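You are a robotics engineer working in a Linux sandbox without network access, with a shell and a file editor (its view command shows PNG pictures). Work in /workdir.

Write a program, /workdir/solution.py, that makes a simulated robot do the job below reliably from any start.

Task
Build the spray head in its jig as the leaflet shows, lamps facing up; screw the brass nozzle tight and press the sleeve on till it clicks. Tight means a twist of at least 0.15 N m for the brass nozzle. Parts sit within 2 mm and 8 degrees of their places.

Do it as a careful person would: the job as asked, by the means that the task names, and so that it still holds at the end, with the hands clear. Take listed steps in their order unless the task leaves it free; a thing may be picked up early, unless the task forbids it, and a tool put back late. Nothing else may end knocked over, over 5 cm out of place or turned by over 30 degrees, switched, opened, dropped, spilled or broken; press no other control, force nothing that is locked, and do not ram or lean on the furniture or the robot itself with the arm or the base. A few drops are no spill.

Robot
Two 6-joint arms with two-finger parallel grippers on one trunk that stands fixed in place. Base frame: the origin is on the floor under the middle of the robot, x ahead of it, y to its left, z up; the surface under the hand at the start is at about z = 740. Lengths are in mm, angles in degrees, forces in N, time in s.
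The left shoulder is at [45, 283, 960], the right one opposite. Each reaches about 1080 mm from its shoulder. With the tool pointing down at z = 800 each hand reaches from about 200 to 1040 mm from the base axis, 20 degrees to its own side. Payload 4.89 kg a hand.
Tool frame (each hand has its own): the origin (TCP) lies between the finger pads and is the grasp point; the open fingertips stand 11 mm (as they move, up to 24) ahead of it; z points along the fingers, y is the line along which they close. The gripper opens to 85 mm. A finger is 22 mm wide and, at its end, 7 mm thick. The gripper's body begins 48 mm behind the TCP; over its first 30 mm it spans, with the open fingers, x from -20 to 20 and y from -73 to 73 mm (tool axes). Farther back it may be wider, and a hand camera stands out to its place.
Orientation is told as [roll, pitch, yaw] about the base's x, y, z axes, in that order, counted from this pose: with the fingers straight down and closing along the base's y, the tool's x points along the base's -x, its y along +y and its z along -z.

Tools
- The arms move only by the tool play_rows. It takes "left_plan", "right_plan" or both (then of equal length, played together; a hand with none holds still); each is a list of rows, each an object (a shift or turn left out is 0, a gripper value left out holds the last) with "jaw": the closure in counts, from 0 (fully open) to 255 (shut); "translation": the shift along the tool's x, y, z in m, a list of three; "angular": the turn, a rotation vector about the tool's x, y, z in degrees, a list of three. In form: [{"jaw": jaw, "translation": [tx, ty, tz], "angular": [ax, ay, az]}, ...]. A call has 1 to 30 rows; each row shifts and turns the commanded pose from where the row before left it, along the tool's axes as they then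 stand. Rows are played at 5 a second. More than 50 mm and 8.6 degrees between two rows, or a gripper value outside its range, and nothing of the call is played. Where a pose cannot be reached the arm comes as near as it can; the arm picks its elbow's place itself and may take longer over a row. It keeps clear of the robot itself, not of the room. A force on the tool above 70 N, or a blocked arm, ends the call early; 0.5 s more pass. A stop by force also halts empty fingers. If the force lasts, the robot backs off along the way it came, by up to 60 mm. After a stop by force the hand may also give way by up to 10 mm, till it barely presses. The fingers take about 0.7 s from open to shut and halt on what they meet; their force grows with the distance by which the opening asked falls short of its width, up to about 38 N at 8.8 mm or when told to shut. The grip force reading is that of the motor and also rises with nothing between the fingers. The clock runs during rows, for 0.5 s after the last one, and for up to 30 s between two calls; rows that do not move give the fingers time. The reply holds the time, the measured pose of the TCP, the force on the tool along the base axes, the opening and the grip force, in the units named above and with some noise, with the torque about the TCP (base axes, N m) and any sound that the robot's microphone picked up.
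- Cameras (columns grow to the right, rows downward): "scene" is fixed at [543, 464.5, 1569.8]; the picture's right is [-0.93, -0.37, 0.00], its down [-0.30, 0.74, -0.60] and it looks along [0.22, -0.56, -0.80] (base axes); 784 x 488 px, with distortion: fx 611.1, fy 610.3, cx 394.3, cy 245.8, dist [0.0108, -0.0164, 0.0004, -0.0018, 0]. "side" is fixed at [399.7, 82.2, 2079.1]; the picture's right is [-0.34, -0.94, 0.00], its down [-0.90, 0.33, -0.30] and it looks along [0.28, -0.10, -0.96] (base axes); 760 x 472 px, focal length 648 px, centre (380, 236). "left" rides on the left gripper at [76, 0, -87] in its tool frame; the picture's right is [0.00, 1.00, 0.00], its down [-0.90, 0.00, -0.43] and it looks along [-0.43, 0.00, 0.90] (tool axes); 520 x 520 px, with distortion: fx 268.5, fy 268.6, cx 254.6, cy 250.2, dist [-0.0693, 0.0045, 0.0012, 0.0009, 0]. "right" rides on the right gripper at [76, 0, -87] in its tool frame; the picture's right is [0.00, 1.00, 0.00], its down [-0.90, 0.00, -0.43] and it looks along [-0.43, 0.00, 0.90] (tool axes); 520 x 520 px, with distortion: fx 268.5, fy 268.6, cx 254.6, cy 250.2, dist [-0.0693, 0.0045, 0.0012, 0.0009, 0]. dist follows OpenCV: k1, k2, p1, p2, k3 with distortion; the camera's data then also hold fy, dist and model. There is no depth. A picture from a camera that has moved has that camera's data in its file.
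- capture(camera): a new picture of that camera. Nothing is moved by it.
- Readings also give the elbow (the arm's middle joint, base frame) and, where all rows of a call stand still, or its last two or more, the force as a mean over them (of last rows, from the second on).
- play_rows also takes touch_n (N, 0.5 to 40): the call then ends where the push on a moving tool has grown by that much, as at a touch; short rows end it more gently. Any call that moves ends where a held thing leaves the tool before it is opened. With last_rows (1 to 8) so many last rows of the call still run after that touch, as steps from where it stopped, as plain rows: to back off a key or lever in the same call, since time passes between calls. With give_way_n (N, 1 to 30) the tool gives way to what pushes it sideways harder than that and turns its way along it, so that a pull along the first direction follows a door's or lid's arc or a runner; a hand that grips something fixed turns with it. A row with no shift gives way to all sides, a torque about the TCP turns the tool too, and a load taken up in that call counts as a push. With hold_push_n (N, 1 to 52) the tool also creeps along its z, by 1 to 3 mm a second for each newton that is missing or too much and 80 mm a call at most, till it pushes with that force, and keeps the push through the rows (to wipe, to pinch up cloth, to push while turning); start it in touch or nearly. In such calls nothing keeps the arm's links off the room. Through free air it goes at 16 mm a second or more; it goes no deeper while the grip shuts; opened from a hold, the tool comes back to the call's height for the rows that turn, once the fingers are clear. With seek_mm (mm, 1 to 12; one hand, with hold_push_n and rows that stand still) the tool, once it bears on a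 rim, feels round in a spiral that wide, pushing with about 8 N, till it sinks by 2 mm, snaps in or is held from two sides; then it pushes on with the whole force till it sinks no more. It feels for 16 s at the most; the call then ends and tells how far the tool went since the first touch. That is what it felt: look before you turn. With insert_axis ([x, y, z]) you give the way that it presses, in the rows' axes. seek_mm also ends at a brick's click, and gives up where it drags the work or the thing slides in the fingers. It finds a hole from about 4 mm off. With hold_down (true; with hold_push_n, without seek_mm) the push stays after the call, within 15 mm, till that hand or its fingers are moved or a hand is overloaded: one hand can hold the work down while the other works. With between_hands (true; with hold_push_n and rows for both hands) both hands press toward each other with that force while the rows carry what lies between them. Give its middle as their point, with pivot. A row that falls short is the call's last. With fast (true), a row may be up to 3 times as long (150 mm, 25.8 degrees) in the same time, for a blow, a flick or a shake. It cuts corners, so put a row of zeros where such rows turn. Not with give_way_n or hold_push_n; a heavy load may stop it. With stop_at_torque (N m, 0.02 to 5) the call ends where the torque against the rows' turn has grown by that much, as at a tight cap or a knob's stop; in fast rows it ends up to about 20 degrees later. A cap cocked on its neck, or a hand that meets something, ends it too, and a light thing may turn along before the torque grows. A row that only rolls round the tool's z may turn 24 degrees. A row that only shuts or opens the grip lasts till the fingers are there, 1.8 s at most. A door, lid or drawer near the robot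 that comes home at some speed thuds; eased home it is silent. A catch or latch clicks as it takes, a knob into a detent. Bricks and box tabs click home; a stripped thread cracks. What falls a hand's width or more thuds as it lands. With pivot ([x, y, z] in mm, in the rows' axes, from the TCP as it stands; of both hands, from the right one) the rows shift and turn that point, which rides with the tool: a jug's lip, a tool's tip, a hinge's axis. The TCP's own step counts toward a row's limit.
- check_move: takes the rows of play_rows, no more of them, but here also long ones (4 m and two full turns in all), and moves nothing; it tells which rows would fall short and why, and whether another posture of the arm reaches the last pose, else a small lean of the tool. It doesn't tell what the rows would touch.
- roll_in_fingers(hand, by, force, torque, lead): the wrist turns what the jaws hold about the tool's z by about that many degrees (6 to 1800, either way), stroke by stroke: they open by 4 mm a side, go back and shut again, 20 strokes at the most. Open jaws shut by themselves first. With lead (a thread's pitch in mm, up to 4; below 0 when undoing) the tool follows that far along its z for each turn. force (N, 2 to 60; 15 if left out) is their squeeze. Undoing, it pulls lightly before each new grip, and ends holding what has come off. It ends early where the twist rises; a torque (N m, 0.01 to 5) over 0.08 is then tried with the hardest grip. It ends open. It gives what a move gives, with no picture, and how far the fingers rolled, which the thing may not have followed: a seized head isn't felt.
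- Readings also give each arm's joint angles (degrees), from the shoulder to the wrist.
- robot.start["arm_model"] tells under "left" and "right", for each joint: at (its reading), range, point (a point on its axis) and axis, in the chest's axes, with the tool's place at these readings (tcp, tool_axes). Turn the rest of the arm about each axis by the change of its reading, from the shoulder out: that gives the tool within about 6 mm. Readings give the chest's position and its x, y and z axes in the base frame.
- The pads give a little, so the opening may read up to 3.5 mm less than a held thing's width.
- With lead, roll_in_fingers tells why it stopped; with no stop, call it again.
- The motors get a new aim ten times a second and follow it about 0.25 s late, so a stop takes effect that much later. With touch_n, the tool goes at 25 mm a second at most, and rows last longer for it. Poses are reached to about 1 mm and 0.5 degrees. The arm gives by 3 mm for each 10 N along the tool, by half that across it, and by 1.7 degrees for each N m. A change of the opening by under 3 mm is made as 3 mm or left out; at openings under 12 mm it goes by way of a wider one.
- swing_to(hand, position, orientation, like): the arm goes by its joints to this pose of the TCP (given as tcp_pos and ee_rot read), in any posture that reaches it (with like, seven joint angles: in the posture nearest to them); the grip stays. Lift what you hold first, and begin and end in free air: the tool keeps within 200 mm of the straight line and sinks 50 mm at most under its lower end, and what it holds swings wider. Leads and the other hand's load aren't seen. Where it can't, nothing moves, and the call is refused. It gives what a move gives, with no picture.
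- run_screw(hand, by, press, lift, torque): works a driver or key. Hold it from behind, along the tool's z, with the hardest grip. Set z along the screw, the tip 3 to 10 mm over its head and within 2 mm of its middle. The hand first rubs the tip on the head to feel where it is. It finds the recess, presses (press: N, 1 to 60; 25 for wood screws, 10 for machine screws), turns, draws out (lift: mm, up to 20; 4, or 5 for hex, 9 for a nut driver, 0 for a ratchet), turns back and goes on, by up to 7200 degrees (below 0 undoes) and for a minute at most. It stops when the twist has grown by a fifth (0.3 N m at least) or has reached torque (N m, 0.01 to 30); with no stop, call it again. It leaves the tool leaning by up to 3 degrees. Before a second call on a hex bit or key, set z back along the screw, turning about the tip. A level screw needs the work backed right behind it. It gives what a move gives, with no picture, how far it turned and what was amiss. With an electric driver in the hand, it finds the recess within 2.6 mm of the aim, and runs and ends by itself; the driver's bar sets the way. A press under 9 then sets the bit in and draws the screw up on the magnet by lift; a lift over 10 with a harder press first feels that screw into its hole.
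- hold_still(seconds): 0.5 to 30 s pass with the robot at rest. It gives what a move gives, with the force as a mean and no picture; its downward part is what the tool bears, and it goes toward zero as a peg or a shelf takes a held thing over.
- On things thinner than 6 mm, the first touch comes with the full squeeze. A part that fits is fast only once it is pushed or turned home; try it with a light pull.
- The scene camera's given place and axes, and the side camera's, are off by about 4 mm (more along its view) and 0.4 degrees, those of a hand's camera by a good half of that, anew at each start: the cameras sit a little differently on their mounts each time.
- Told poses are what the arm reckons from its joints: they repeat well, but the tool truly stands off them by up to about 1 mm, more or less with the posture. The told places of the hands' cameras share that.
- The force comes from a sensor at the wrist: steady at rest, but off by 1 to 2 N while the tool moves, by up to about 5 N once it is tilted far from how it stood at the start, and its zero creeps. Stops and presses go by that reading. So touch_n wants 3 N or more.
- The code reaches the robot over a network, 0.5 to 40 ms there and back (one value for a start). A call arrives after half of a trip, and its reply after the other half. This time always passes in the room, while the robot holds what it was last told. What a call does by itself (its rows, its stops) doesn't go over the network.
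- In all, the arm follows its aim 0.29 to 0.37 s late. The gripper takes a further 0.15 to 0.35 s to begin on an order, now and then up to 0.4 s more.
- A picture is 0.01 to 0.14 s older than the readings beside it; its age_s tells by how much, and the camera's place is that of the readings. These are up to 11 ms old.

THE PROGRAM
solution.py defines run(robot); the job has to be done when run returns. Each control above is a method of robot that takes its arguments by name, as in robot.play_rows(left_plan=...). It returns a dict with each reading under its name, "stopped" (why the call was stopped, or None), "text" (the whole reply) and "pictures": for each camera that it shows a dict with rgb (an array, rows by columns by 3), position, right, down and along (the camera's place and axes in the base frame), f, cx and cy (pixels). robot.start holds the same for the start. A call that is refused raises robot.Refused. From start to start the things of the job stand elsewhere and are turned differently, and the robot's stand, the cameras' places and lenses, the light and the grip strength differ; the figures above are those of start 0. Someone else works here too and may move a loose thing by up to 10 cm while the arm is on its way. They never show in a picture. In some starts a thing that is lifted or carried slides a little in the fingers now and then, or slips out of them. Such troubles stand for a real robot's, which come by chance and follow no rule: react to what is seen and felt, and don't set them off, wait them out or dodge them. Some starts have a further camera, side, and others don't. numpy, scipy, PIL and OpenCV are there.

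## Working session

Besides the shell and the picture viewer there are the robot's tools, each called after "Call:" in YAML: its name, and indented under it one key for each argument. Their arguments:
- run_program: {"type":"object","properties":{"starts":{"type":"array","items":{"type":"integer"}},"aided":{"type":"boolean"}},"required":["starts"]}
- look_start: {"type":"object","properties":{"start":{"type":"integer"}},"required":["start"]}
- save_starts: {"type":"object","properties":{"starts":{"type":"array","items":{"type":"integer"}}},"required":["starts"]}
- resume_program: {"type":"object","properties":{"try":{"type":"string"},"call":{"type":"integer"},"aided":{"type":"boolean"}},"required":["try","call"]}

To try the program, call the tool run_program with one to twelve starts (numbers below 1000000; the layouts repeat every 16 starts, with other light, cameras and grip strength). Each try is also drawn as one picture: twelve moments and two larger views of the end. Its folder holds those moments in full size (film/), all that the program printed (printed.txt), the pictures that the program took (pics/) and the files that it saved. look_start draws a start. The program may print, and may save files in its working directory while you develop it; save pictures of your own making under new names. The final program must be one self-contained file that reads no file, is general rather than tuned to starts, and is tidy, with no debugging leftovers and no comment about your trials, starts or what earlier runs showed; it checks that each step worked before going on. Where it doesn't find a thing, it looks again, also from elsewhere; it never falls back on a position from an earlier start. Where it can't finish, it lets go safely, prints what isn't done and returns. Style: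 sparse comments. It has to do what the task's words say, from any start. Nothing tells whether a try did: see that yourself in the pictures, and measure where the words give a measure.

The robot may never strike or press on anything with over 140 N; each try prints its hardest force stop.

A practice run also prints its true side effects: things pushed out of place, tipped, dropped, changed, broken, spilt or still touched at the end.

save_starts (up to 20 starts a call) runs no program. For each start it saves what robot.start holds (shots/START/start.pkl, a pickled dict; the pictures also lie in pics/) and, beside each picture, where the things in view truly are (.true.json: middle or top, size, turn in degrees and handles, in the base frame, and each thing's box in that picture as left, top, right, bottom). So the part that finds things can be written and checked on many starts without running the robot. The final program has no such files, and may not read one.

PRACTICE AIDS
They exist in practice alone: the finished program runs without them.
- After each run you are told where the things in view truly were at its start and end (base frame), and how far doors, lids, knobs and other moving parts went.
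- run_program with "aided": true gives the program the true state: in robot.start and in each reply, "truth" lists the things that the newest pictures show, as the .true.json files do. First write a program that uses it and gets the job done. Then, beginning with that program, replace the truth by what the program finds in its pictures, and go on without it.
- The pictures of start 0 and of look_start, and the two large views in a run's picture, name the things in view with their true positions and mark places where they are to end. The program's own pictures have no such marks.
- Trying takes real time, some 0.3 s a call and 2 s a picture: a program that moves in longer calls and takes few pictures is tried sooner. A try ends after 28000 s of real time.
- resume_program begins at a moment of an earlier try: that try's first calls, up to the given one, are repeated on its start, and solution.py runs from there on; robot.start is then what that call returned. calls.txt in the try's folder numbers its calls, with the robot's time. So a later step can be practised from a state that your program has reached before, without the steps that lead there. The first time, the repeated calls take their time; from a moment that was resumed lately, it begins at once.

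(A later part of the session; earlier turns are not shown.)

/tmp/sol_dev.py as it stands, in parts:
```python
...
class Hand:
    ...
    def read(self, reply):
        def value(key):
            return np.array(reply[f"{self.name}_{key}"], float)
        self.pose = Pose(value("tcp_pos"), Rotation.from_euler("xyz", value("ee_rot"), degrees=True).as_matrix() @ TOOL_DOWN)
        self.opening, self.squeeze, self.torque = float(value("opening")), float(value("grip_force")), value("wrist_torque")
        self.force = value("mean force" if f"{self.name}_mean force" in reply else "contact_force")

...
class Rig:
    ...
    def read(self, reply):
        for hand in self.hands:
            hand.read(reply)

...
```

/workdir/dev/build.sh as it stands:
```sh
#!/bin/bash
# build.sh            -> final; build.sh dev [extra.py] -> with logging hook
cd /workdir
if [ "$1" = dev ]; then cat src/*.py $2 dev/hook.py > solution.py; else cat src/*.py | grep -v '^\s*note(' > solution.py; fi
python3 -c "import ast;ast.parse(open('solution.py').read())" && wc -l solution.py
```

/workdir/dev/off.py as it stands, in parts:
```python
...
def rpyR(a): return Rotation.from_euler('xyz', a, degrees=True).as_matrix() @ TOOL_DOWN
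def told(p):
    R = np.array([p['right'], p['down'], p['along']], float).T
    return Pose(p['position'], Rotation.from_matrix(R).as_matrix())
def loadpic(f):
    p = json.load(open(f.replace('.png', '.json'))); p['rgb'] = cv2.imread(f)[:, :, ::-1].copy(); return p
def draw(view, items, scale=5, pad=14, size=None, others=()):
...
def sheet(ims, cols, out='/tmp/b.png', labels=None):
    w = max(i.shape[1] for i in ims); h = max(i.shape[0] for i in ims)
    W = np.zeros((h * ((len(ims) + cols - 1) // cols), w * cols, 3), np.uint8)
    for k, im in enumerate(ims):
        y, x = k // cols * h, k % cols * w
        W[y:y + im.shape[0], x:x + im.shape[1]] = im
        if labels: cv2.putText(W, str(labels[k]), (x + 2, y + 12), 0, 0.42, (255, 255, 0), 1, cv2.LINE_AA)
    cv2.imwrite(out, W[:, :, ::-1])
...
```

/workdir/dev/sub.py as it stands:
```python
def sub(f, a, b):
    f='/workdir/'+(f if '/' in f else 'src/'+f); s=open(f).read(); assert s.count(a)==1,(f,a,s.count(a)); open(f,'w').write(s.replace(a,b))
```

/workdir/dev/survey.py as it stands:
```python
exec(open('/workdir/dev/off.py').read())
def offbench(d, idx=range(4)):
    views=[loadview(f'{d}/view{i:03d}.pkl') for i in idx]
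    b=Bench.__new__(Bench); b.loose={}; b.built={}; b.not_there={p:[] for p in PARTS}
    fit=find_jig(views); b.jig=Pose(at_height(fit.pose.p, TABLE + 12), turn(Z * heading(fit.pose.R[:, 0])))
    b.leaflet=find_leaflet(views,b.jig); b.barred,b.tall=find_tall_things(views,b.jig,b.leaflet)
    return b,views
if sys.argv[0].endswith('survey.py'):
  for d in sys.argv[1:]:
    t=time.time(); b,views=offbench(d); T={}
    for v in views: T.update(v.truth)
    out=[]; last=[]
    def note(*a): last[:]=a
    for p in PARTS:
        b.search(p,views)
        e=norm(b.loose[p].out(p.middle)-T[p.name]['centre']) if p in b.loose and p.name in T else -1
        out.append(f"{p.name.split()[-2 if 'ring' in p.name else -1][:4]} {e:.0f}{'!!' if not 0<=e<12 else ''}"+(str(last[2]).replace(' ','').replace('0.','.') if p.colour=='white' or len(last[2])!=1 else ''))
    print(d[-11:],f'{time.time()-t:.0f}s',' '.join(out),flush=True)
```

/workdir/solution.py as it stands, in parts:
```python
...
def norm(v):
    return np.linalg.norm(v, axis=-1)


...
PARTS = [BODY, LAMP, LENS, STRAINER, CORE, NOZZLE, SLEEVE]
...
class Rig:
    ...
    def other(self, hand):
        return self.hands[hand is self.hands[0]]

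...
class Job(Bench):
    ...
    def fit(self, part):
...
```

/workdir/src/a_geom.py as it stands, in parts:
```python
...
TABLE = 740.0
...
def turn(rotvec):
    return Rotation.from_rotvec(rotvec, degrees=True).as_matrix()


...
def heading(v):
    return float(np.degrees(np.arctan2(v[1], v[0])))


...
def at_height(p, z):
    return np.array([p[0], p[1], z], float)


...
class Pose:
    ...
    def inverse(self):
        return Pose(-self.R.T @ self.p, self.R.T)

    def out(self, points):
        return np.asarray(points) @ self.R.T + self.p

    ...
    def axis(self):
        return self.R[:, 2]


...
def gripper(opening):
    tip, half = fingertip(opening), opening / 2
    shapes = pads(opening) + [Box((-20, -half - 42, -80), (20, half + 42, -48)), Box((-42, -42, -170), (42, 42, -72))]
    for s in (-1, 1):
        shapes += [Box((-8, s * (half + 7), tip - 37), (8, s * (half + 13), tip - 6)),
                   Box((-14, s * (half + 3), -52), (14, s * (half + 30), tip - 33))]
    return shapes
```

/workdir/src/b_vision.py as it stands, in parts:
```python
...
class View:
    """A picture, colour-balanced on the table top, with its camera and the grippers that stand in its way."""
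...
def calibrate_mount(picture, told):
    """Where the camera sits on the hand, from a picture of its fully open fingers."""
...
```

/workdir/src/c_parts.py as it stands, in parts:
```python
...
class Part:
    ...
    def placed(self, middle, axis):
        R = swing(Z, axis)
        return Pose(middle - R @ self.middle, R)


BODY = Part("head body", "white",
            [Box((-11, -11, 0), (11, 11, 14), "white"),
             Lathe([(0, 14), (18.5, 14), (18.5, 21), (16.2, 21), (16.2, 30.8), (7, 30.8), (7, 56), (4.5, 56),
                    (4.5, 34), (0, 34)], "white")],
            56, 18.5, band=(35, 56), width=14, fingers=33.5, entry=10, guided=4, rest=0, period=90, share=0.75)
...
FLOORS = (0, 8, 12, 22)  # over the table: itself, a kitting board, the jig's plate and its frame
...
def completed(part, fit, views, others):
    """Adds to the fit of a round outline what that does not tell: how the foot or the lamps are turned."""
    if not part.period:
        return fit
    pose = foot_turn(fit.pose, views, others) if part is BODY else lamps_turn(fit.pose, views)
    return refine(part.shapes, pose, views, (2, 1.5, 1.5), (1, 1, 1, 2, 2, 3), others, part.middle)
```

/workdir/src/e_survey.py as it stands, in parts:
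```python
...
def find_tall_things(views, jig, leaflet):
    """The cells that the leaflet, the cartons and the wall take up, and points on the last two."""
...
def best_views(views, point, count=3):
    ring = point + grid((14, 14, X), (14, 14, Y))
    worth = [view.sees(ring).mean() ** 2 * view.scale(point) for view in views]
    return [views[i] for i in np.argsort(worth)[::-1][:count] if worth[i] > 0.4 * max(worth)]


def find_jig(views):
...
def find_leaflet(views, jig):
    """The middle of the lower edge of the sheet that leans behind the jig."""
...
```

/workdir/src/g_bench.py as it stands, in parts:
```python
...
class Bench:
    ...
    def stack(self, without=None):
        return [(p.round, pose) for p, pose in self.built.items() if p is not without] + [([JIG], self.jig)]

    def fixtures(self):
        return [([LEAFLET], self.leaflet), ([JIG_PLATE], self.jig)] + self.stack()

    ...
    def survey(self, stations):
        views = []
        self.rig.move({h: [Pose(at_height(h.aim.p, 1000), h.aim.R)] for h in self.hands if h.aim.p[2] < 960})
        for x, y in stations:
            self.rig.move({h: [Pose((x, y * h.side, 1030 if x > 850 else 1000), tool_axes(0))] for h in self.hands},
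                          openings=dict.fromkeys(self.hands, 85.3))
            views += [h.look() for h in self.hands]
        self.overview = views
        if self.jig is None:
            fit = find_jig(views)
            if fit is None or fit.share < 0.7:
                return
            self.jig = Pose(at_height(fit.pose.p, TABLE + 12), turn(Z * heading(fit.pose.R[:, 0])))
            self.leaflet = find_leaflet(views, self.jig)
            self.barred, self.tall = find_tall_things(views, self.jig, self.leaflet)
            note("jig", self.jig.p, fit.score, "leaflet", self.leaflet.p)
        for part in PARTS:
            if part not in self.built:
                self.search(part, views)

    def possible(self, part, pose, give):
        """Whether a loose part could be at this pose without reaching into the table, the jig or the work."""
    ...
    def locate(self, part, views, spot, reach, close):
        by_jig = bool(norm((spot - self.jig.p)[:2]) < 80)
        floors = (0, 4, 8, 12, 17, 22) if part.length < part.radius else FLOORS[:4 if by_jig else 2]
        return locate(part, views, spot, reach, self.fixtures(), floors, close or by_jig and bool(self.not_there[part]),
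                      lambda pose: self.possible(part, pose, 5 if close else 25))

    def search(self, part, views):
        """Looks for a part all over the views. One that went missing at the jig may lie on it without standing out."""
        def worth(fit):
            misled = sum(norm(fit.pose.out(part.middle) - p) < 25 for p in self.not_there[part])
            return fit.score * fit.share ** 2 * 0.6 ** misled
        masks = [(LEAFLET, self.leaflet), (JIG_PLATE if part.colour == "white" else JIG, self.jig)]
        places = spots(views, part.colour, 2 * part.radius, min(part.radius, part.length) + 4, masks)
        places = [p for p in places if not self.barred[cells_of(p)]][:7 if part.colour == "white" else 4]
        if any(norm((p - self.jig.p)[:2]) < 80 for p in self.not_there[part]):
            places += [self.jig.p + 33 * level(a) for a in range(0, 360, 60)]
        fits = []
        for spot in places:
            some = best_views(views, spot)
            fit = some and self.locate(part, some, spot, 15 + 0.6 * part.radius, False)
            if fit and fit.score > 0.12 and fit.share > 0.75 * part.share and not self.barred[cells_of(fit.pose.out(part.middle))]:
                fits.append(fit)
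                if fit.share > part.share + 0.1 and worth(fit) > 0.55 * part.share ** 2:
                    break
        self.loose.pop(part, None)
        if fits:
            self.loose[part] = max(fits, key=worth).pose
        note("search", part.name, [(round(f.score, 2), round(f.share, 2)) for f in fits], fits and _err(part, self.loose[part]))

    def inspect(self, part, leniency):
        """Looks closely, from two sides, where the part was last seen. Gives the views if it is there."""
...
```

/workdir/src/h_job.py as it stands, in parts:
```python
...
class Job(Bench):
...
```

View /tmp/b.png

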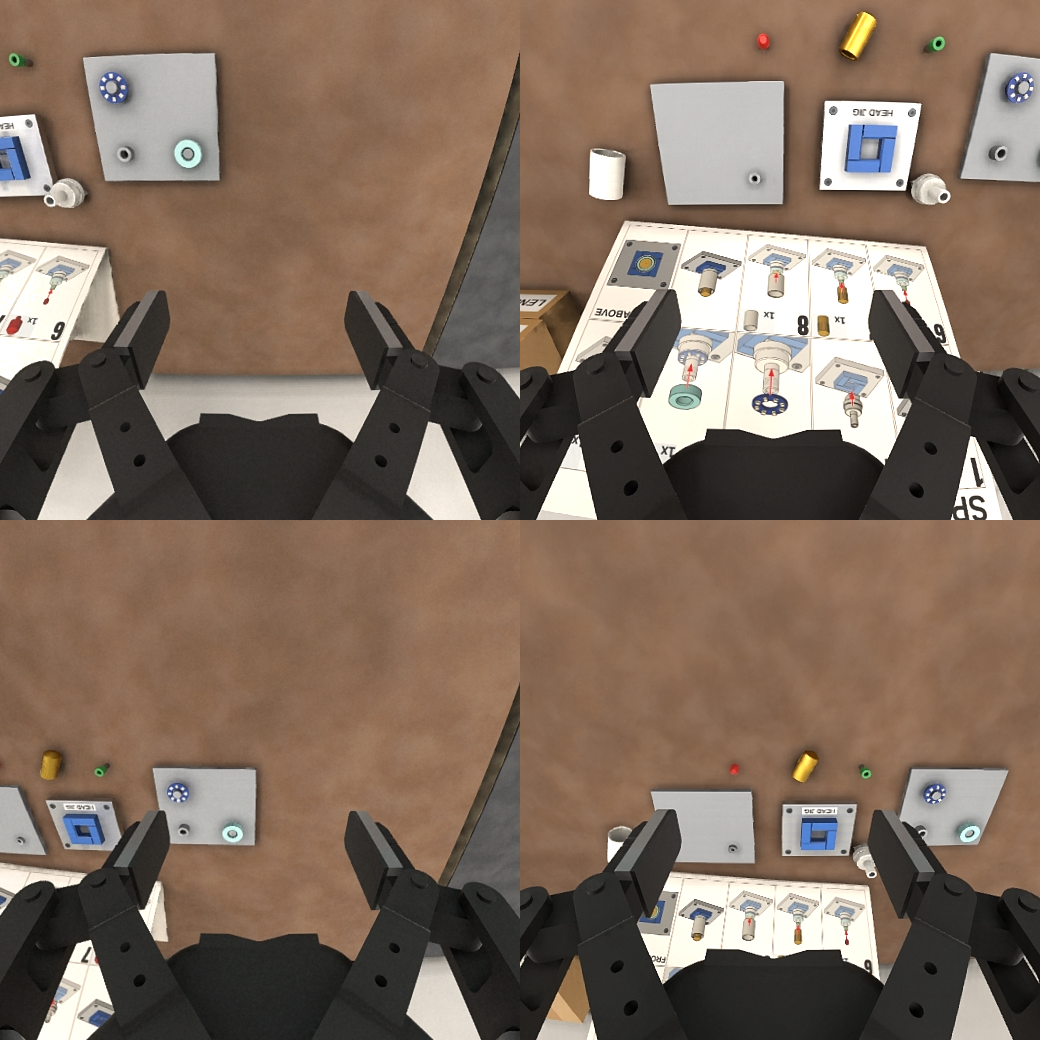

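```bash
cd /workdir; export OMP_NUM_THREADS=1; cat > /tmp/t2.py <<'E'
exec(open('/workdir/dev/survey.py').read())
b,views=offbench('runs/013_start22')
part=BODY; spot=np.array([825,-25,762.]); some=best_views(views,spot); print([views.index(v) for v in some])
_r=refine
def refine(shapes,pose,*a,**k):
    f=_r(shapes,pose,*a,**k); print('  from',pose.out(part.middle).round(),pose.axis.round(2),'->',f.pose.out(part.middle).round(),f.pose.axis.round(2),round(f.score,2),round(f.share,2),b.possible(part,f.pose,25)); return f
for others in (b.fixtures(), b.stack()):
  print(locate(part,some,spot,15+0.6*part.radius,others,FLOORS[:2],False,lambda p:b.possible(part,p,25)).score)
print(b.locate(part,some,spot,15+0.6*part.radius,False).score)
E
python3 /tmp/t2.py
```

```text
[1, 0]
  from [825. -31. 764.] [-0.   -0.97 -0.24] -> [825. -31. 764.] [-0.03 -0.97 -0.23] 0.31 0.7 True
  from [828. -22. 764.] [ 0.25  0.94 -0.24] -> [829. -22. 764.] [ 0.33  0.89 -0.31] 0.29 0.61 True
  from [825. -34. 768.] [ 0.  0. -1.] -> [826. -32. 763.] [ 0.02  0.15 -0.99] 0.33 0.7 True
  from [825. -37. 769.] [-0.25 -0.94  0.24] -> [825. -36. 766.] [-0.19 -0.96  0.21] 0.24 0.66 True
  from [831. -19. 762.] [0. 0. 1.] -> [828. -25. 766.] [0.06 0.11 0.99] 0.29 0.7 True
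0.330089526700787
  from [828. -22. 764.] [ 0.25  0.94 -0.24] -> [829. -22. 764.] [ 0.33  0.89 -0.31] 0.29 0.61 True
  from [825. -31. 764.] [-0.   -0.97 -0.24] -> [825. -31. 764.] [-0.01 -0.96 -0.29] 0.31 0.72 True
  from [825. -34. 768.] [ 0.  0. -1.] -> [826. -32. 763.] [ 0.02  0.15 -0.99] 0.33 0.7 True
  from [825. -37. 769.] [-0.25 -0.94  0.24] -> [825. -36. 766.] [-0.19 -0.96  0.21] 0.24 0.66 True
  from [831. -19. 762.] [0. 0. 1.] -> [828. -25. 766.] [0.06 0.11 0.99] 0.29 0.7 True
0.330089526700787
  from [825. -31. 764.] [-0.   -0.97 -0.24] -> [825. -31. 764.] [-0.03 -0.97 -0.23] 0.31 0.7 True
  from [828. -22. 764.] [ 0.25  0.94 -0.24] -> [829. -22. 764.] [ 0.33  0.89 -0.31] 0.29 0.61 True
  from [825. -34. 768.] [ 0.  0. -1.] -> [826. -32. 763.] [ 0.02  0.15 -0.99] 0.33 0.7 True
  from [825. -37. 769.] [-0.25 -0.94  0.24] -> [825. -36. 766.] [-0.19 -0.96  0.21] 0.24 0.66 True
  from [831. -19. 762.] [0. 0. 1.] -> [828. -25. 766.] [0.06 0.11 0.99] 0.29 0.7 True
0.330089526700787
```

```bash
cd /workdir; export OMP_NUM_THREADS=1; python3 - <<'E'
exec(open('dev/sub.py').read())
sub('g_bench.py', '''        for part in PARTS:
            if part not in self.built:
                self.search(part, views)
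''','''        for part in reversed(PARTS):
            if part not in self.built:
                self.search(part, views)
''')
sub('g_bench.py', '''        def worth(fit):
            misled = sum(norm(fit.pose.out(part.middle) - p) < 25 for p in self.not_there[part])
            return fit.score * fit.share ** 2 * 0.6 ** misled
''','''        self.loose.pop(part, None)
        unlikely = self.not_there[part] + [pose.out(other.middle) for other, pose in self.loose.items()]

        def worth(fit):
            return fit.score * fit.share ** 2 * 0.6 ** sum(norm(fit.pose.out(part.middle) - p) < 25 for p in unlikely)
''')
sub('g_bench.py', '''        self.loose.pop(part, None)
        if fits:''','''        if fits:''')
sub('dev/survey.py','    for p in PARTS:\n        b.search','    for p in PARTS[::-1]:\n        b.search')
E
dev/build.sh dev; cat dev/off.py; python3 dev/survey.py runs/013_start22 runs/013_start20; dev/build.sh; grep -n "note\|_truth\|_err\|\.index" solution.py
```

```text
1647 solution.py
import pickle, json, glob, sys, os, time
import numpy as np
np.set_printoptions(suppress=True, precision=2, linewidth=200)
for _f in sorted(glob.glob('/workdir/src/*.py')): exec(compile(open(_f).read(), _f, 'exec'))
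def rpyR(a): return Rotation.from_euler('xyz', a, degrees=True).as_matrix() @ TOOL_DOWN
def told(p):
    R = np.array([p['right'], p['down'], p['along']], float).T
    return Pose(p['position'], Rotation.from_matrix(R).as_matrix())
def loadpic(f):
    p = json.load(open(f.replace('.png', '.json'))); p['rgb'] = cv2.imread(f)[:, :, ::-1].copy(); return p
def draw(view, items, scale=5, pad=14, size=None, others=()):
    ts = [trace(s, p, view, others) for s, p in items]
    allp = np.concatenate([t.pixel for t in ts] + [view.project(items[0][1].p[None])])
    lo = np.floor(allp.min(0) - pad).astype(int); hi = np.ceil(allp.max(0) + pad).astype(int)
    if size:
        side = int((hi - lo).max()); mid = (lo + hi) // 2; lo = mid - side // 2; hi = lo + side; scale = size / side
    img = cv2.copyMakeBorder(np.clip(view.image, 0, 255).astype(np.uint8), 600, 600, 600, 600, cv2.BORDER_CONSTANT)
    lo = np.clip(lo, -590, 1000); hi = np.clip(hi, lo + 5, 1110)
    im = cv2.resize(img[lo[1] + 600:hi[1] + 600, lo[0] + 600:hi[0] + 600], (size, size) if size else None, fx=scale, fy=scale, interpolation=cv2.INTER_CUBIC)
    for t in ts:
        for q, o in zip(t.pixel, t.outline):
            q = (q - lo + 0.5) * scale - 0.5
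            cv2.circle(im, (int(q[0] * 16), int(q[1] * 16)), 20, (255, 0, 255) if o else (0, 255, 255), -1, cv2.LINE_AA, 4)
    return im
def sheet(ims, cols, out='/tmp/b.png', labels=None):
    w = max(i.shape[1] for i in ims); h = max(i.shape[0] for i in ims)
    W = np.zeros((h * ((len(ims) + cols - 1) // cols), w * cols, 3), np.uint8)
    for k, im in enumerate(ims):
        y, x = k // cols * h, k % cols * w
        W[y:y + im.shape[0], x:x + im.shape[1]] = im
        if labels: cv2.putText(W, str(labels[k]), (x + 2, y + 12), 0, 0.42, (255, 255, 0), 1, cv2.LINE_AA)
    cv2.imwrite(out, W[:, :, ::-1])
def fit_dims(build, dims, groups, sig, iters=(4,3,2,1.5,1.5), verbose=True):
    """groups: list of [pose, views, slack, prior_pose or None]; refines dims jointly with poses"""
    dims = np.array(dims, float); d0 = dims.copy(); sig = np.array(sig, float); n = len(dims)
    for window in iters:
        sh = build(*dims); shd = [build(*(dims + 0.04 * e)) for e in np.eye(n)]
        H = np.diag(sig ** -2.0); b = -(dims - d0) / sig ** 2; back = []; errs = []
        for g in groups:
            pose, views, slack, prior = g; slack = np.array(slack, float)
            Js, es, ws = [], [], []
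            for v in views:
                t = trace(sh, pose, v)
                if not len(t.point): continue
                off, w = nearest_edges(v, t, window)
                pts = pose.out(t.point)
                sl = np.stack([((v.project(pts + 0.1 * e) - t.pixel) * t.normal).sum(1) * 10 for e in (X, Y, Z)], 1)
                eye = pose.into(v.camera.p); cols = []
                a0 = np.concatenate([s.edges(eye).point for s in sh])
                idx = np.argmin(norm(t.point[:, None] - a0[None]), 1)
                for s2 in shd:
                    a1 = np.concatenate([s.edges(eye).point for s in s2])
                    q = a1[idx] if len(a1) == len(a0) else t.point
                    cols.append(((v.project(pose.out(q)) - t.pixel) * t.normal).sum(1) / 0.04)
                Js.append(np.c_[sl, np.radians(np.cross(pts - pose.p, sl)), np.array(cols).T]); es.append(off); ws.append(6 * w / (1 + (off / (0.35 * window)) ** 2))
            J = np.concatenate(Js); e = np.concatenate(es); w = np.concatenate(ws)
            A = J.T @ (J * w[:, None]); r = J.T @ (w * e); errs.append(np.sqrt((w * e * e).sum() / w.sum()))
            A[:6, :6] += np.diag(slack ** -2.0)
            if prior is not None: r[:6] -= np.r_[pose.p - prior.p, turn_of(pose.R @ prior.R.T)] / slack ** 2
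            Ai = np.linalg.inv(A[:6, :6])
            H += A[6:, 6:] - A[6:, :6] @ Ai @ A[:6, 6:]; b += r[6:] - A[6:, :6] @ Ai @ r[:6]
            back.append((Ai, A[:6, 6:], r[:6]))
        dd = np.linalg.solve(H, b); dims += dd
        for g, (Ai, B, r) in zip(groups, back):
            s = Ai @ (r - B @ dd); g[0] = Pose(g[0].p + s[:3], turn(s[3:]) @ g[0].R)
    if verbose: print('dims', dims, '+-', np.sqrt(np.diag(np.linalg.inv(H))), 'rms', np.mean(errs).round(2))
    return dims
_m = {}
def oldview(f, start=0):
    h = 'left' if 'left' in f else 'right'
    if (start, h) not in _m:
        s = pickle.load(open(f'/workdir/shots/{start}/start.pkl', 'rb')); p = s['pictures'][h]
        t = Pose(s[h + '_tcp_pos'], rpyR(s[h + '_ee_rot'])).inverse() @ told(p)
        _m[start, h] = t, calibrate_mount(p, t)[0]
    t, m = _m[start, h]; p = loadpic(f); tool = told(p) @ t.inverse()
    v = View(p, tool @ m, [(gripper(85.3), tool)]); v.tool = tool
    return v
def bundle(objs, views, mount, mslack=(4,4,4,.4,.4,.4), iters=(4,3,2,1.5,1.5), vslack=None):
    """objs: [shapes, pose, slack, view idx]; views have .tool"""
    m0 = mount; n = len(objs); nv = len(views); off = np.zeros((nv, 3))
    for window in iters:
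        N = 6 * n + 6 + 3 * nv; H = np.zeros((N, N)); b = np.zeros(N); es = []
        for i, v in enumerate(views): v.camera = (v.tool @ mount).moved(off[i])
        for k, (sh, pose, slack, idx) in enumerate(objs):
            H[6*k:6*k+6, 6*k:6*k+6] += np.diag(np.array(slack, float) ** -2)
            for i in idx:
                v = views[i]; t = trace(sh, pose, v)
                if not len(t.point): continue
                o, w = nearest_edges(v, t, window); w = 6 * w / (1 + (o / (0.35 * window)) ** 2)
                pts = pose.out(t.point)
                sl = np.stack([((v.project(pts + 0.1 * e) - t.pixel) * t.normal).sum(1) * 10 for e in (X, Y, Z)], 1)
                J = np.zeros((len(o), N)); J[:, 6*k:6*k+6] = np.c_[sl, np.radians(np.cross(pts - pose.p, sl))]
                J[:, 6*n:6*n+6] = -np.c_[sl @ v.tool.R, np.radians(np.cross(pts - v.camera.p, sl)) @ v.tool.R]
                J[:, 6*n+6+3*i:6*n+9+3*i] = -sl
                H += J.T @ (J * w[:, None]); b += J.T @ (w * o); es.append(np.sqrt((w*o*o).sum() / w.sum()))
        s2 = np.array(mslack, float) ** -2
        H[6*n:6*n+6, 6*n:6*n+6] += np.diag(s2); b[6*n:6*n+6] -= s2 * np.r_[mount.p - m0.p, turn_of(mount.R @ m0.R.T)]
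        vs = (vslack or 1e-3) ** -2
        H[6*n+6:, 6*n+6:] += np.eye(3 * nv) * vs; b[6*n+6:] -= vs * off.ravel()
        s = np.linalg.solve(H, b)
        for k, o in enumerate(objs): o[1] = Pose(o[1].p + s[6*k:6*k+3], turn(s[6*k+3:6*k+6]) @ o[1].R)
        mount = Pose(mount.p + s[6*n:6*n+3], turn(s[6*n+3:6*n+6]) @ mount.R); off += s[6*n+6:].reshape(-1, 3)
    for i, v in enumerate(views): v.camera = (v.tool @ mount).moved(off[i])
    print('mount', mount.p, 'd', mount.p - m0.p, turn_of(mount.R @ m0.R.T), '+-', np.sqrt(np.diag(np.linalg.inv(H)))[6*n:6*n+6], 'rms', np.mean(es).round(2))
    return mount, off
def note(*a): pass
_truth = {}
def loadview(f):
    d = pickle.load(open(f, 'rb')); tool = Pose(*d['tool'])
    v = View(d['pic'], tool @ Pose(*d['mount']), [(gripper(d['opening']), tool), (gripper(d['other'][2]), Pose(*d['other'][:2]))])
    v.tool, v.truth, v.name, v.opening, v.mount = tool, d['truth'], d['name'], d['opening'], Pose(*d['mount'])
    return v
def _err(*a): return ''
013_start22 40s slee 2[(.67,.99)] nozz 1 core 1 stra 3 lens 3 lamp 3 body 8[(.32,.68),(.35,.7)]
013_start20 45s slee 1[(.52,.96)] nozz 1 core 2 stra 3[(.26,.72),(.26,.74)] lens 3[(.27,.48),(.45,.58),(.36,1.0)] lamp 4 body 11[(.34,.69)]
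1560 solution.py
```

Call:
run_program:
  starts: [48,49,50,51,52,53,54,55]

```text
start 48: the program ran to its end; ended at 451 s after 189 calls; force stops 0; side effects: none; picture: runs/017_start48/film.png
truly, at the start (base frame, mm): head body middle [729.0, -52.0, 768.0], turned 79.0 degrees; lamp ring middle [761.0, 179.0, 760.0], turned -99.0 degrees; lens ring middle [844.0, 245.0, 756.0], turned -99.0 degrees; strainer middle [778.0, 76.0, 752.0], turned 70.0 degrees; swirl core middle [810.0, -115.0, 746.0], turned 82.0 degrees; brass nozzle middle [698.0, 75.0, 751.0], turned 128.0 degrees; head sleeve middle [630.0, -372.0, 759.0], turned -121.0 degrees; kitting board middle [708.0, -173.0, 747.0], turned -87.0 degrees; kitting board middle [802.0, 211.0, 752.0], turned -99.0 degrees
truly, at the end (base frame, mm): head body middle [833.0, -5.0, 780.0], turned 90.0 degrees; lamp ring middle [833.0, -5.0, 786.0], turned -91.0 degrees; lens ring middle [834.0, -5.0, 792.0], turned -121.0 degrees; strainer middle [834.0, -6.0, 805.0], turned 57.0 degrees; swirl core middle [834.0, -6.0, 821.0], turned -14.0 degrees; brass nozzle middle [833.0, -5.0, 818.0], turned 144.0 degrees; head sleeve middle [833.0, -5.0, 800.0], turned -103.0 degrees; kitting board middle [708.0, -173.0, 747.0], turned -87.0 degrees; kitting board middle [803.0, 211.0, 752.0], turned -99.0 degrees
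The spray head is built.

start 49: the program ran to its end; ended at 782 s after 258 calls; force stops 0; side effects: none; picture: runs/017_start49/film.png
truly, at the start (base frame, mm): head body middle [719.0, 101.0, 768.0], turned -167.0 degrees; lamp ring middle [783.0, 275.0, 760.0], turned -115.0 degrees; lens ring middle [881.0, 315.0, 756.0], turned -115.0 degrees; strainer middle [710.0, 289.0, 752.0], turned -88.0 degrees; swirl core middle [914.0, 127.0, 749.0], turned 108.0 degrees; brass nozzle middle [853.0, -160.0, 759.0], turned -82.0 degrees; head sleeve middle [682.0, 9.0, 759.0], turned 14.0 degrees; kitting board middle [837.0, -93.0, 747.0], turned -86.0 degrees; kitting board middle [832.0, 294.0, 752.0], turned -115.0 degrees
truly, at the end (base frame, mm): head body middle [833.0, 95.0, 780.0], turned -180.0 degrees; lamp ring middle [834.0, 95.0, 786.0], turned -135.0 degrees; lens ring middle [834.0, 95.0, 792.0], turned -135.0 degrees; strainer middle [834.0, 95.0, 805.0], turned -104.0 degrees; swirl core middle [834.0, 96.0, 821.0], turned 103.0 degrees; brass nozzle middle [833.0, 95.0, 818.0], turned -174.0 degrees; head sleeve middle [833.0, 95.0, 800.0], turned -151.0 degrees; kitting board middle [832.0, 295.0, 752.0], turned -115.0 degrees
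Setback: the head body is nowhere to be seen.
The spray head is built.

start 50: the program ran to its end; ended at 460 s after 191 calls; force stops 0; side effects: none; picture: runs/017_start50/film.png
truly, at the start (base frame, mm): head body middle [798.0, 128.0, 768.0], turned 174.0 degrees; lamp ring middle [618.0, 241.0, 760.0], turned -67.0 degrees; lens ring middle [654.0, 341.0, 756.0], turned -67.0 degrees; strainer middle [620.0, 379.0, 746.0], turned -149.0 degrees; swirl core middle [852.0, -61.0, 749.0], turned -27.0 degrees; brass nozzle middle [679.0, 6.0, 755.0], turned 137.0 degrees; head sleeve middle [585.0, 76.0, 759.0], turned 150.0 degrees; kitting board middle [637.0, 290.0, 752.0], turned -67.0 degrees; kitting board middle [680.0, -83.0, 747.0], turned -82.0 degrees
truly, at the end (base frame, mm): head body middle [733.0, 95.0, 780.0], turned -180.0 degrees; lamp ring middle [734.0, 94.0, 786.0], turned -90.0 degrees; lens ring middle [734.0, 94.0, 792.0], turned -85.0 degrees; strainer middle [733.0, 95.0, 805.0], turned 118.0 degrees; swirl core middle [733.0, 94.0, 821.0], turned -15.0 degrees; brass nozzle middle [733.0, 95.0, 818.0], turned -170.0 degrees; head sleeve middle [733.0, 95.0, 800.0], turned 166.0 degrees; kitting board middle [637.0, 290.0, 752.0], turned -67.0 degrees; kitting board middle [680.0, -83.0, 747.0], turned -82.0 degrees
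The spray head is built.

start 51: the program ran to its end; ended at 476 s after 193 calls; force stops 0; side effects: none; picture: runs/017_start51/film.png
truly, at the start (base frame, mm): head body middle [839.0, 128.0, 768.0], turned 63.0 degrees; lamp ring middle [681.0, 158.0, 760.0], turned -85.0 degrees; lens ring middle [747.0, 242.0, 756.0], turned -85.0 degrees; strainer middle [676.0, 42.0, 752.0], turned 111.0 degrees; swirl core middle [870.0, 6.0, 749.0], turned -90.0 degrees; brass nozzle middle [797.0, -304.0, 751.0], turned -53.0 degrees; head sleeve middle [626.0, -86.0, 763.0], turned 132.0 degrees; kitting board middle [702.0, -149.0, 747.0], turned -103.0 degrees; kitting board middle [714.0, 199.0, 752.0], turned -85.0 degrees
truly, at the end (base frame, mm): head body middle [783.0, -5.0, 780.0], turned 90.0 degrees; lamp ring middle [784.0, -5.0, 786.0], turned -90.0 degrees; lens ring middle [783.0, -5.0, 792.0], turned -105.0 degrees; strainer middle [784.0, -5.0, 805.0], turned 110.0 degrees; swirl core middle [784.0, -5.0, 821.0], turned -84.0 degrees; brass nozzle middle [783.0, -5.0, 818.0], turned -172.0 degrees; head sleeve middle [783.0, -5.0, 800.0], turned -158.0 degrees; kitting board middle [714.0, 199.0, 752.0], turned -85.0 degrees; kitting board middle [702.0, -149.0, 747.0], turned -103.0 degrees
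The spray head is built.

start 52: the program ran to its end; ended at 1061 s after 232 calls; force stops 0; side effects: none; picture: runs/017_start52/film.png
truly, at the start (base frame, mm): head body middle [933.0, 100.0, 768.0], turned -85.0 degrees; lamp ring middle [758.0, 211.0, 760.0], turned -70.0 degrees; lens ring middle [798.0, 309.0, 756.0], turned -70.0 degrees; strainer middle [934.0, 149.0, 752.0], turned 97.0 degrees; swirl core middle [756.0, -130.0, 757.0], turned 105.0 degrees; brass nozzle middle [883.0, -162.0, 759.0], turned 125.0 degrees; head sleeve middle [711.0, 8.0, 759.0], turned -157.0 degrees; kitting board middle [779.0, 259.0, 752.0], turned -70.0 degrees; kitting board middle [816.0, -151.0, 747.0], turned -75.0 degrees
truly, at the end (base frame, mm): head body middle [933.0, 100.0, 768.0], turned -85.0 degrees; lamp ring middle [758.0, 211.0, 760.0], turned -70.0 degrees; lens ring middle [798.0, 309.0, 756.0], turned -70.0 degrees; strainer middle [934.0, 149.0, 752.0], turned 97.0 degrees; swirl core middle [756.0, -130.0, 757.0], turned 105.0 degrees; brass nozzle middle [883.0, -162.0, 759.0], turned 125.0 degrees; head sleeve middle [711.0, 8.0, 759.0], turned -157.0 degrees; kitting board middle [779.0, 259.0, 752.0], turned -70.0 degrees
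Setback: the head body is nowhere to be seen.
Setback: the head body is nowhere to be seen.
Setback: the head body is nowhere to be seen.
Not done: fit the head body; fit the lamp ring; fit the lens ring; fit the strainer; fit the swirl core; fit the brass nozzle; screw the brass nozzle tight; fit the head sleeve; press the head sleeve on.

start 53: the program ran to its end; ended at 623 s after 239 calls; force stops 0; side effects: none; picture: runs/017_start53/film.png
truly, at the start (base frame, mm): head body middle [827.0, 38.0, 768.0], turned 98.0 degrees; lamp ring middle [708.0, 206.0, 760.0], turned -95.0 degrees; lens ring middle [786.0, 278.0, 756.0], turned -95.0 degrees; strainer middle [847.0, 324.0, 752.0], turned 122.0 degrees; swirl core middle [580.0, 84.0, 749.0], turned -12.0 degrees; brass nozzle middle [608.0, -112.0, 751.0], turned 0.0 degrees; head sleeve middle [774.0, -216.0, 767.0], turned -96.0 degrees; kitting board middle [747.0, 241.0, 752.0], turned -95.0 degrees; kitting board middle [761.0, -143.0, 747.0], turned -106.0 degrees
truly, at the end (base frame, mm): head body middle [733.0, 44.0, 780.0], turned 90.0 degrees; lamp ring middle [733.0, 45.0, 786.0], turned -90.0 degrees; lens ring middle [733.0, 45.0, 792.0], turned -111.0 degrees; strainer middle [733.0, 44.0, 805.0], turned -174.0 degrees; swirl core middle [733.0, 44.0, 821.0], turned -9.0 degrees; brass nozzle middle [733.0, 44.0, 818.0], turned -171.0 degrees; head sleeve middle [733.0, 44.0, 800.0], turned -155.0 degrees; kitting board middle [747.0, 241.0, 752.0], turned -95.0 degrees
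Setback: a part slipped out of the fingers.
The spray head is built.

start 54: the program ran to its end; ended at 448 s after 188 calls; force stops 0; side effects: none; picture: runs/017_start54/film.png
truly, at the start (base frame, mm): head body middle [829.0, -26.0, 768.0], turned 25.0 degrees; lamp ring middle [711.0, 58.0, 760.0], turned -90.0 degrees; lens ring middle [784.0, 136.0, 756.0], turned -90.0 degrees; strainer middle [677.0, -49.0, 752.0], turned 77.0 degrees; swirl core middle [676.0, -227.0, 749.0], turned 10.0 degrees; brass nozzle middle [669.0, -129.0, 751.0], turned -137.0 degrees; head sleeve middle [810.0, -421.0, 759.0], turned -111.0 degrees; kitting board middle [748.0, 96.0, 752.0], turned -90.0 degrees; kitting board middle [783.0, -280.0, 747.0], turned -90.0 degrees
truly, at the end (base frame, mm): head body middle [783.0, -105.0, 780.0], turned 0.0 degrees; lamp ring middle [783.0, -105.0, 786.0], turned -90.0 degrees; lens ring middle [783.0, -105.0, 792.0], turned -109.0 degrees; strainer middle [783.0, -105.0, 805.0], turned 75.0 degrees; swirl core middle [783.0, -105.0, 821.0], turned 17.0 degrees; brass nozzle middle [783.0, -105.0, 818.0], turned 177.0 degrees; head sleeve middle [783.0, -105.0, 800.0], turned -143.0 degrees; kitting board middle [783.0, -280.0, 747.0], turned -90.0 degrees
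The spray head is built.

start 55: the program ran to its end; ended at 494 s after 217 calls; force stops 0; side effects: none; picture: runs/017_start55/film.png
truly, at the start (base frame, mm): head body middle [698.0, 435.0, 768.0], turned -137.0 degrees; lamp ring middle [611.0, 195.0, 760.0], turned -77.0 degrees; lens ring middle [664.0, 287.0, 756.0], turned -77.0 degrees; strainer middle [601.0, -43.0, 752.0], turned -26.0 degrees; swirl core middle [823.0, 293.0, 749.0], turned 133.0 degrees; brass nozzle middle [627.0, 96.0, 751.0], turned 86.0 degrees; head sleeve middle [611.0, -180.0, 759.0], turned 50.0 degrees; kitting board middle [733.0, -80.0, 747.0], turned -90.0 degrees; kitting board middle [638.0, 240.0, 752.0], turned -77.0 degrees
truly, at the end (base frame, mm): head body middle [733.0, 94.0, 780.0], turned -180.0 degrees; lamp ring middle [733.0, 94.0, 786.0], turned -90.0 degrees; lens ring middle [733.0, 94.0, 792.0], turned -90.0 degrees; strainer middle [733.0, 95.0, 805.0], turned -22.0 degrees; swirl core middle [733.0, 94.0, 821.0], turned 131.0 degrees; brass nozzle middle [733.0, 94.0, 818.0], turned -171.0 degrees; head sleeve middle [733.0, 94.0, 800.0], turned -145.0 degrees; kitting board middle [638.0, 240.0, 752.0], turned -77.0 degrees
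Setback: a part slipped out of the fingers.
Setback: a part slipped out of the fingers.
The spray head is built.
```

```bash
cd /workdir; ls runs/017_start52 runs/017_start52/pics | head -50; head -30 runs/017_start52/calls.txt | cut -c1-200; cat dev/mont.py
```

```text
runs/017_start52:
calls.txt
film
film.png
pics
printed.txt
solution.py

runs/017_start52/pics:
000_left.json
000_left.png
000_right.json
000_right.png
000_scene.json
000_scene.png
000_side.json
000_side.png
002_left.json
002_left.png
003_right.json
003_right.png
005_left.json
005_left.png
006_right.json
006_right.png
011_left.json
011_left.png
013_left.json
013_left.png
016_left.json
016_left.png
018_left.json
018_left.png
022_left.json
022_left.png
023_right.json
023_right.png
026_left.json
026_left.png
027_right.json
027_right.png
029_left.json
029_left.png
030_right.json
030_right.png
033_left.json
033_left.png
034_right.json
034_right.png
038_left.json
1 2.5 s play_rows
2 2.6 s capture
3 2.7 s capture
4 4.9 s play_rows
5 5.0 s capture
6 5.1 s capture
7 37.3 s play_rows
8 40.0 s play_rows
9 40.0 s capture
10 41.6 s play_rows
11 41.6 s capture
12 55.8 s play_rows
13 55.8 s capture
14 57.3 s play_rows
15 57.4 s capture
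16 74.2 s play_rows
17 77.1 s play_rows
18 77.2 s capture
19 77.3 s capture
20 79.6 s play_rows
21 79.7 s capture
22 79.8 s capture
23 82.0 s play_rows
24 82.0 s capture
25 82.1 s capture
26 85.1 s play_rows
27 85.2 s capture
28 85.3 s capture
29 116.8 s play_rows
30 120.2 s play_rows
import sys
from PIL import Image, ImageDraw
# usage: mont.py out cols scale [crop=l,t,r,b] [rot=180] files...
out, cols, scale = sys.argv[1], int(sys.argv[2]), float(sys.argv[3])
args = sys.argv[4:]; crop=None; rot=0
while '=' in args[0]:
    k,v=args.pop(0).split('=')
    if k=='crop': crop=tuple(map(int,v.split(',')))
    if k=='rot': rot=int(v)
ims=[]
for f in args:
    im=Image.open(f).convert('RGB')
    if crop: im=im.crop(crop)
    if rot: im=im.rotate(rot)
    im=im.resize((int(im.width*scale),int(im.height*scale)),Image.LANCZOS)
    ImageDraw.Draw(im).text((3,3),'/'.join(f.split('/')[-3::2]),fill=(255,255,0))
    ims.append(im)
w=max(i.width for i in ims);h=max(i.height for i in ims)
W=Image.new('RGB',(w*cols,h*((len(ims)+cols-1)//cols)))
for k,im in enumerate(ims): W.paste(im,((k%cols)*w,(k//cols)*h))
W.save(out)
```

```bash
cd /workdir; P=runs/017_start52/pics; python3 dev/mont.py /tmp/b.png 3 0.8 $P/002_left.png $P/003_right.png $P/011_left.png $P/013_left.png $P/016_left.png $P/018_left.png; cat $P/011_left.json
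```

```text
{"position": [800.5, 67.3, 910.7], "right": [0.1974, 0.9804, 0.0005], "down": [0.6893, -0.1392, 0.7111], "along": [0.6971, -0.1399, -0.7032], "f": 268.5, "cx": 254.6, "cy": 250.2, "fy": 268.6, "dist": [-0.0693, 0.0045, 0.0012, 0.0009, 0], "model": "radial", "age_s": 0.036}
```

View /tmp/b.png

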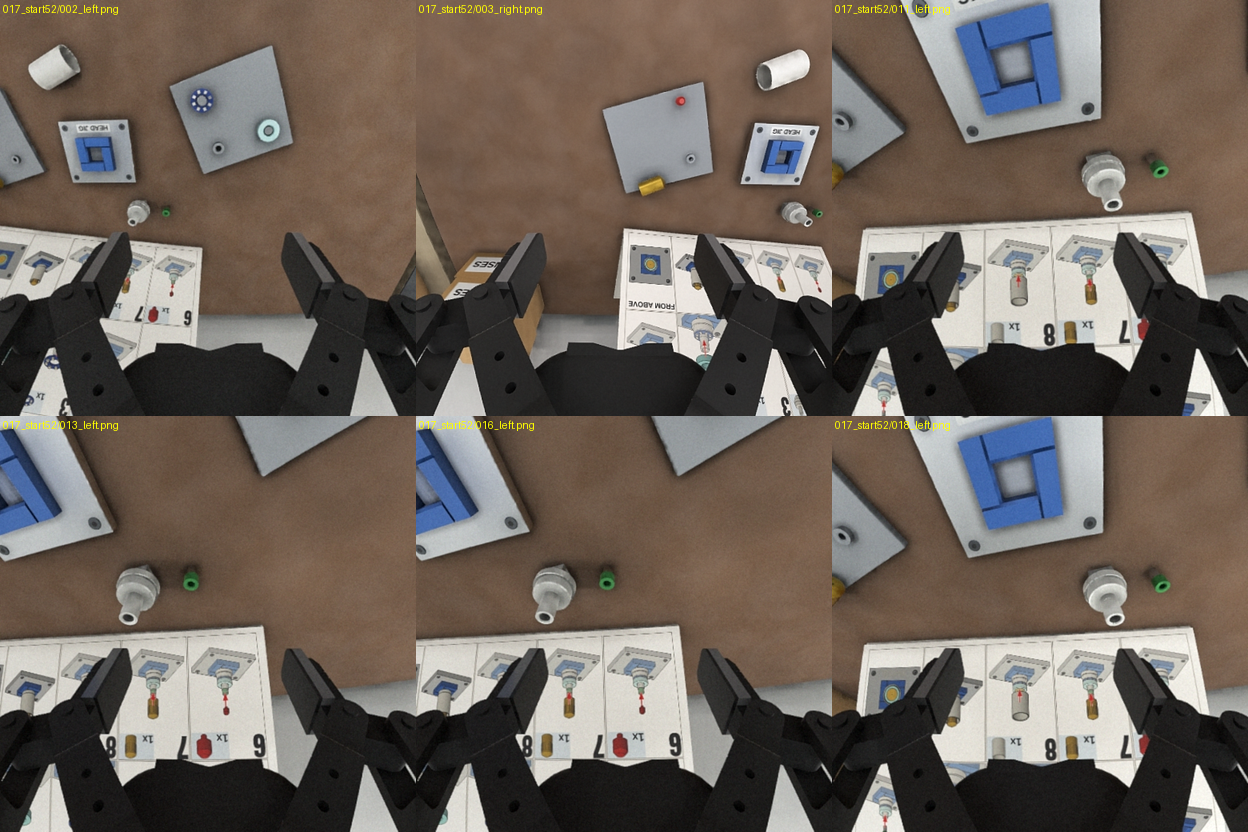

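```bash
cd /workdir; cat >> dev/off.py <<'E'
_pm = {}
def picview(run, n, opening=85.3):
    f = glob.glob(f'{run}/pics/{n:03d}_[lr]*.png')[0]; h = 'left' if 'left' in f else 'right'
    if (run, h) not in _pm:
        s = pickle.load(open('/workdir/shots/0/start.pkl', 'rb'))
        t = Pose(s[h + '_tcp_pos'], rpyR(s[h + '_ee_rot'])).inverse() @ told(s['pictures'][h])
        _pm[run, h] = t, calibrate_mount(loadpic(f'{run}/pics/000_{h}.png'), t)
    t, m = _pm[run, h]; p = loadpic(f); tool = told(p) @ t.inverse()
    v = View(p, tool @ m, [(gripper(opening), tool)]); v.tool = tool; v.index = n
    return v
def picbench(run):
    views = [picview(run, n) for n in (2, 3, 5, 6)]
    b = Job.__new__(Job); b.loose = {}; b.built = {}; b.not_there = {p: [] for p in PARTS}; b.overview = views
    fit = find_jig(views); b.jig = Pose(at_height(fit.pose.p, TABLE + 12), turn(Z * heading(fit.pose.R[:, 0])))
    b.leaflet = find_leaflet(views, b.jig); b.barred, b.tall = find_tall_things(views, b.jig, b.leaflet)
    return b, views
E
cat > /tmp/t2.py <<'E'
exec(open('/workdir/dev/off.py').read())
R='runs/017_start52'
b,views=picbench(R); print(b.jig.p,b.leaflet.p, [(m.p-t.p) for t,m in _pm.values()])
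part=BODY; b.search(part,views); spot=b.loose[part].out(part.middle); print(spot,b.loose[part].axis)
some=[picview(R,11),picview(R,13)]
_r=refine
def refine(shapes,pose,*a,**k):
    f=_r(shapes,pose,*a,**k); print('  from',pose.out(part.middle).round(),pose.axis.round(2),'->',f.pose.out(part.middle).round(),f.pose.axis.round(2),round(f.score,2),round(f.share,2),b.possible(part,f.pose,5)); return f
f=b.locate(part,some,spot,12,True)
g=refine(part.round,part.placed(np.array([933,100,768.]),Z),some,(6,4,3,2,1.5),others=b.fixtures(),pivot=part.middle)
refine=_r
g=completed(part,g,some,b.fixtures()); print(g.score,g.share)
sheet([draw(v,[(part.shapes,q.pose)],size=300) for q in (f,g) for v in some],4)
E
OMP_NUM_THREADS=1 python3 /tmp/t2.py
```

```text
[831.36  44.51 752.  ] [1001.36    4.51  740.  ] [array([-1.79, -2.18,  1.33]), array([-1.54,  1.19,  0.48])]
[932.25  99.31 767.84] [0.02 0.01 1.  ]
  from [935. 103. 761.] [ 0.73  0.42 -0.53] -> [936. 102. 757.] [ 0.69  0.23 -0.68] 0.31 0.66 False
  from [935.  98. 761.] [ 0.73 -0.42 -0.53] -> [938.  98. 754.] [ 0.67 -0.2  -0.72] 0.35 0.83 False
  from [936.  99. 761.] [ 0.85  0.   -0.53] -> [938.  99. 754.] [ 0.66 -0.08 -0.75] 0.34 0.85 False
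  from [932.  95. 761.] [ 0.42 -0.73 -0.53] -> [935.  96. 757.] [ 0.52 -0.49 -0.7 ] 0.33 0.72 False
  from [938.  98. 756.] [ 0.94 -0.25 -0.24] -> [939.  98. 756.] [ 0.83 -0.16 -0.53] 0.31 0.74 False
  from [934.  97. 764.] [ 0.69 -0.69 -0.24] -> [937.  95. 759.] [ 0.73 -0.64 -0.24] 0.25 0.61 True
  from [924. 101. 770.] [-0.64  0.    0.77] -> [924. 100. 771.] [-0.62  0.03  0.79] 0.18 0.51 True
  from [933. 100. 768.] [0. 0. 1.] -> [931. 100. 769.] [-0.  0.  1.] 0.56 0.9 True
0.5631858109991495 0.9166666666666666
```

View /tmp/b.png

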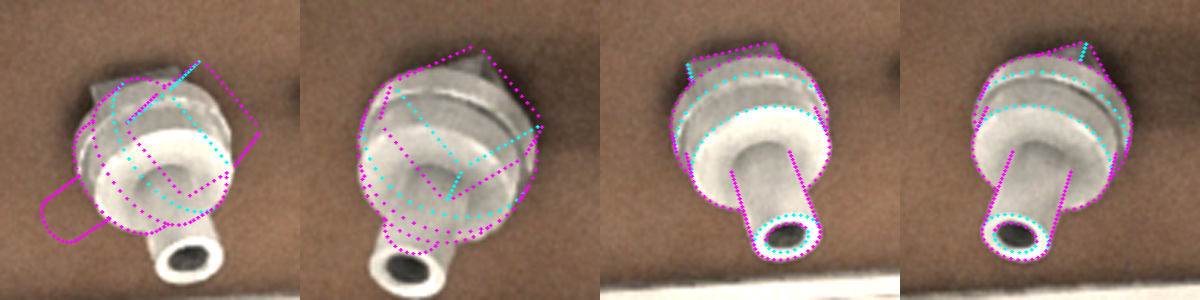

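```bash
cd /workdir; grep -n "skin" runs/013_start22/solution.py | cut -c1-220; grep -n -A22 "^def locate" runs/013_start22/solution.py
```

```text
491:        self.skin = np.unique(np.round([level(a) * r + Z * h for r, h in profile for a in range(0, 360, 30)]), axis=0)
935:    found, lowest = [], max(pose.out(part.skin)[:, 2].min(), TABLE)
983:        cloud += [pose.out(part.skin) for part, pose in {**self.loose, **self.built}.items() if part is not without]
1004:            points = np.r_[points, hand.held.pose.out(hand.held.part.skin)]
1261:            skin, corners = (tool @ inside).out(part.skin), tool.out(hand_corners(round(part.width)))[..., 2].min(1)
1262:            lowest = min(skin[:, 2].min(), corners.min() - 1.5, np.delete(corners, SLIM).min() - 8)
1263:            tool = tool.moved(spot - at_height(skin.mean(0), lowest))
540:def locate(part, views, near, reach, others, by_jig=False):
541-    """The best fit of a loose part that lies within reach of a point."""
542-    step = max(1.6 / np.mean([v.scale(near) for v in views]), reach / 9)
543-    gap = max(2.0, 0.8 * step * views[0].scale(near))
544-    floors = (0, 4, 8, 12, 18, 22) if part.length < part.radius else FLOORS[:4 if by_jig else 2]
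545-    shifts = np.concatenate([grid((reach, step, X), (reach, step, Y)) + Z * f for f in floors])
546-    tries = [best_shift(part.round, part.placed(at_height(near, TABLE + h), axis), views, shifts, others, gap)
547-             for axis, h in resting_axes(part)]
548-    picked = []
549-    for _, pose in sorted(tries, key=lambda t: -t[0]):
550-        if len(picked) < 5 and all(angle(pose.axis, p.axis) > 22 for p in picked):
551-            picked.append(pose)
552-    return best_fit(refine(part.round, pose, views, (6, 4, 3, 2, 1.5), others=others, pivot=part.middle) for pose in picked)
553-
554-
555-def foot_turn(pose, views, others):
556-    slack = (0.2, 0.2, 0.2, *(0.2 + 3 * np.abs(pose.axis)))
557-    return best_fit(refine(BODY.shapes[:1], pose.spun(yaw), views, (2, 1.5), slack, [(BODY.round, pose), *others])
558-                    for yaw in range(0, 90, 6)).pose
559-
560-
561-def lamps_turn(pose, views):
562-    """The eight lamps show as a wave of brightness round the ring; without it they are on the far side."""
```

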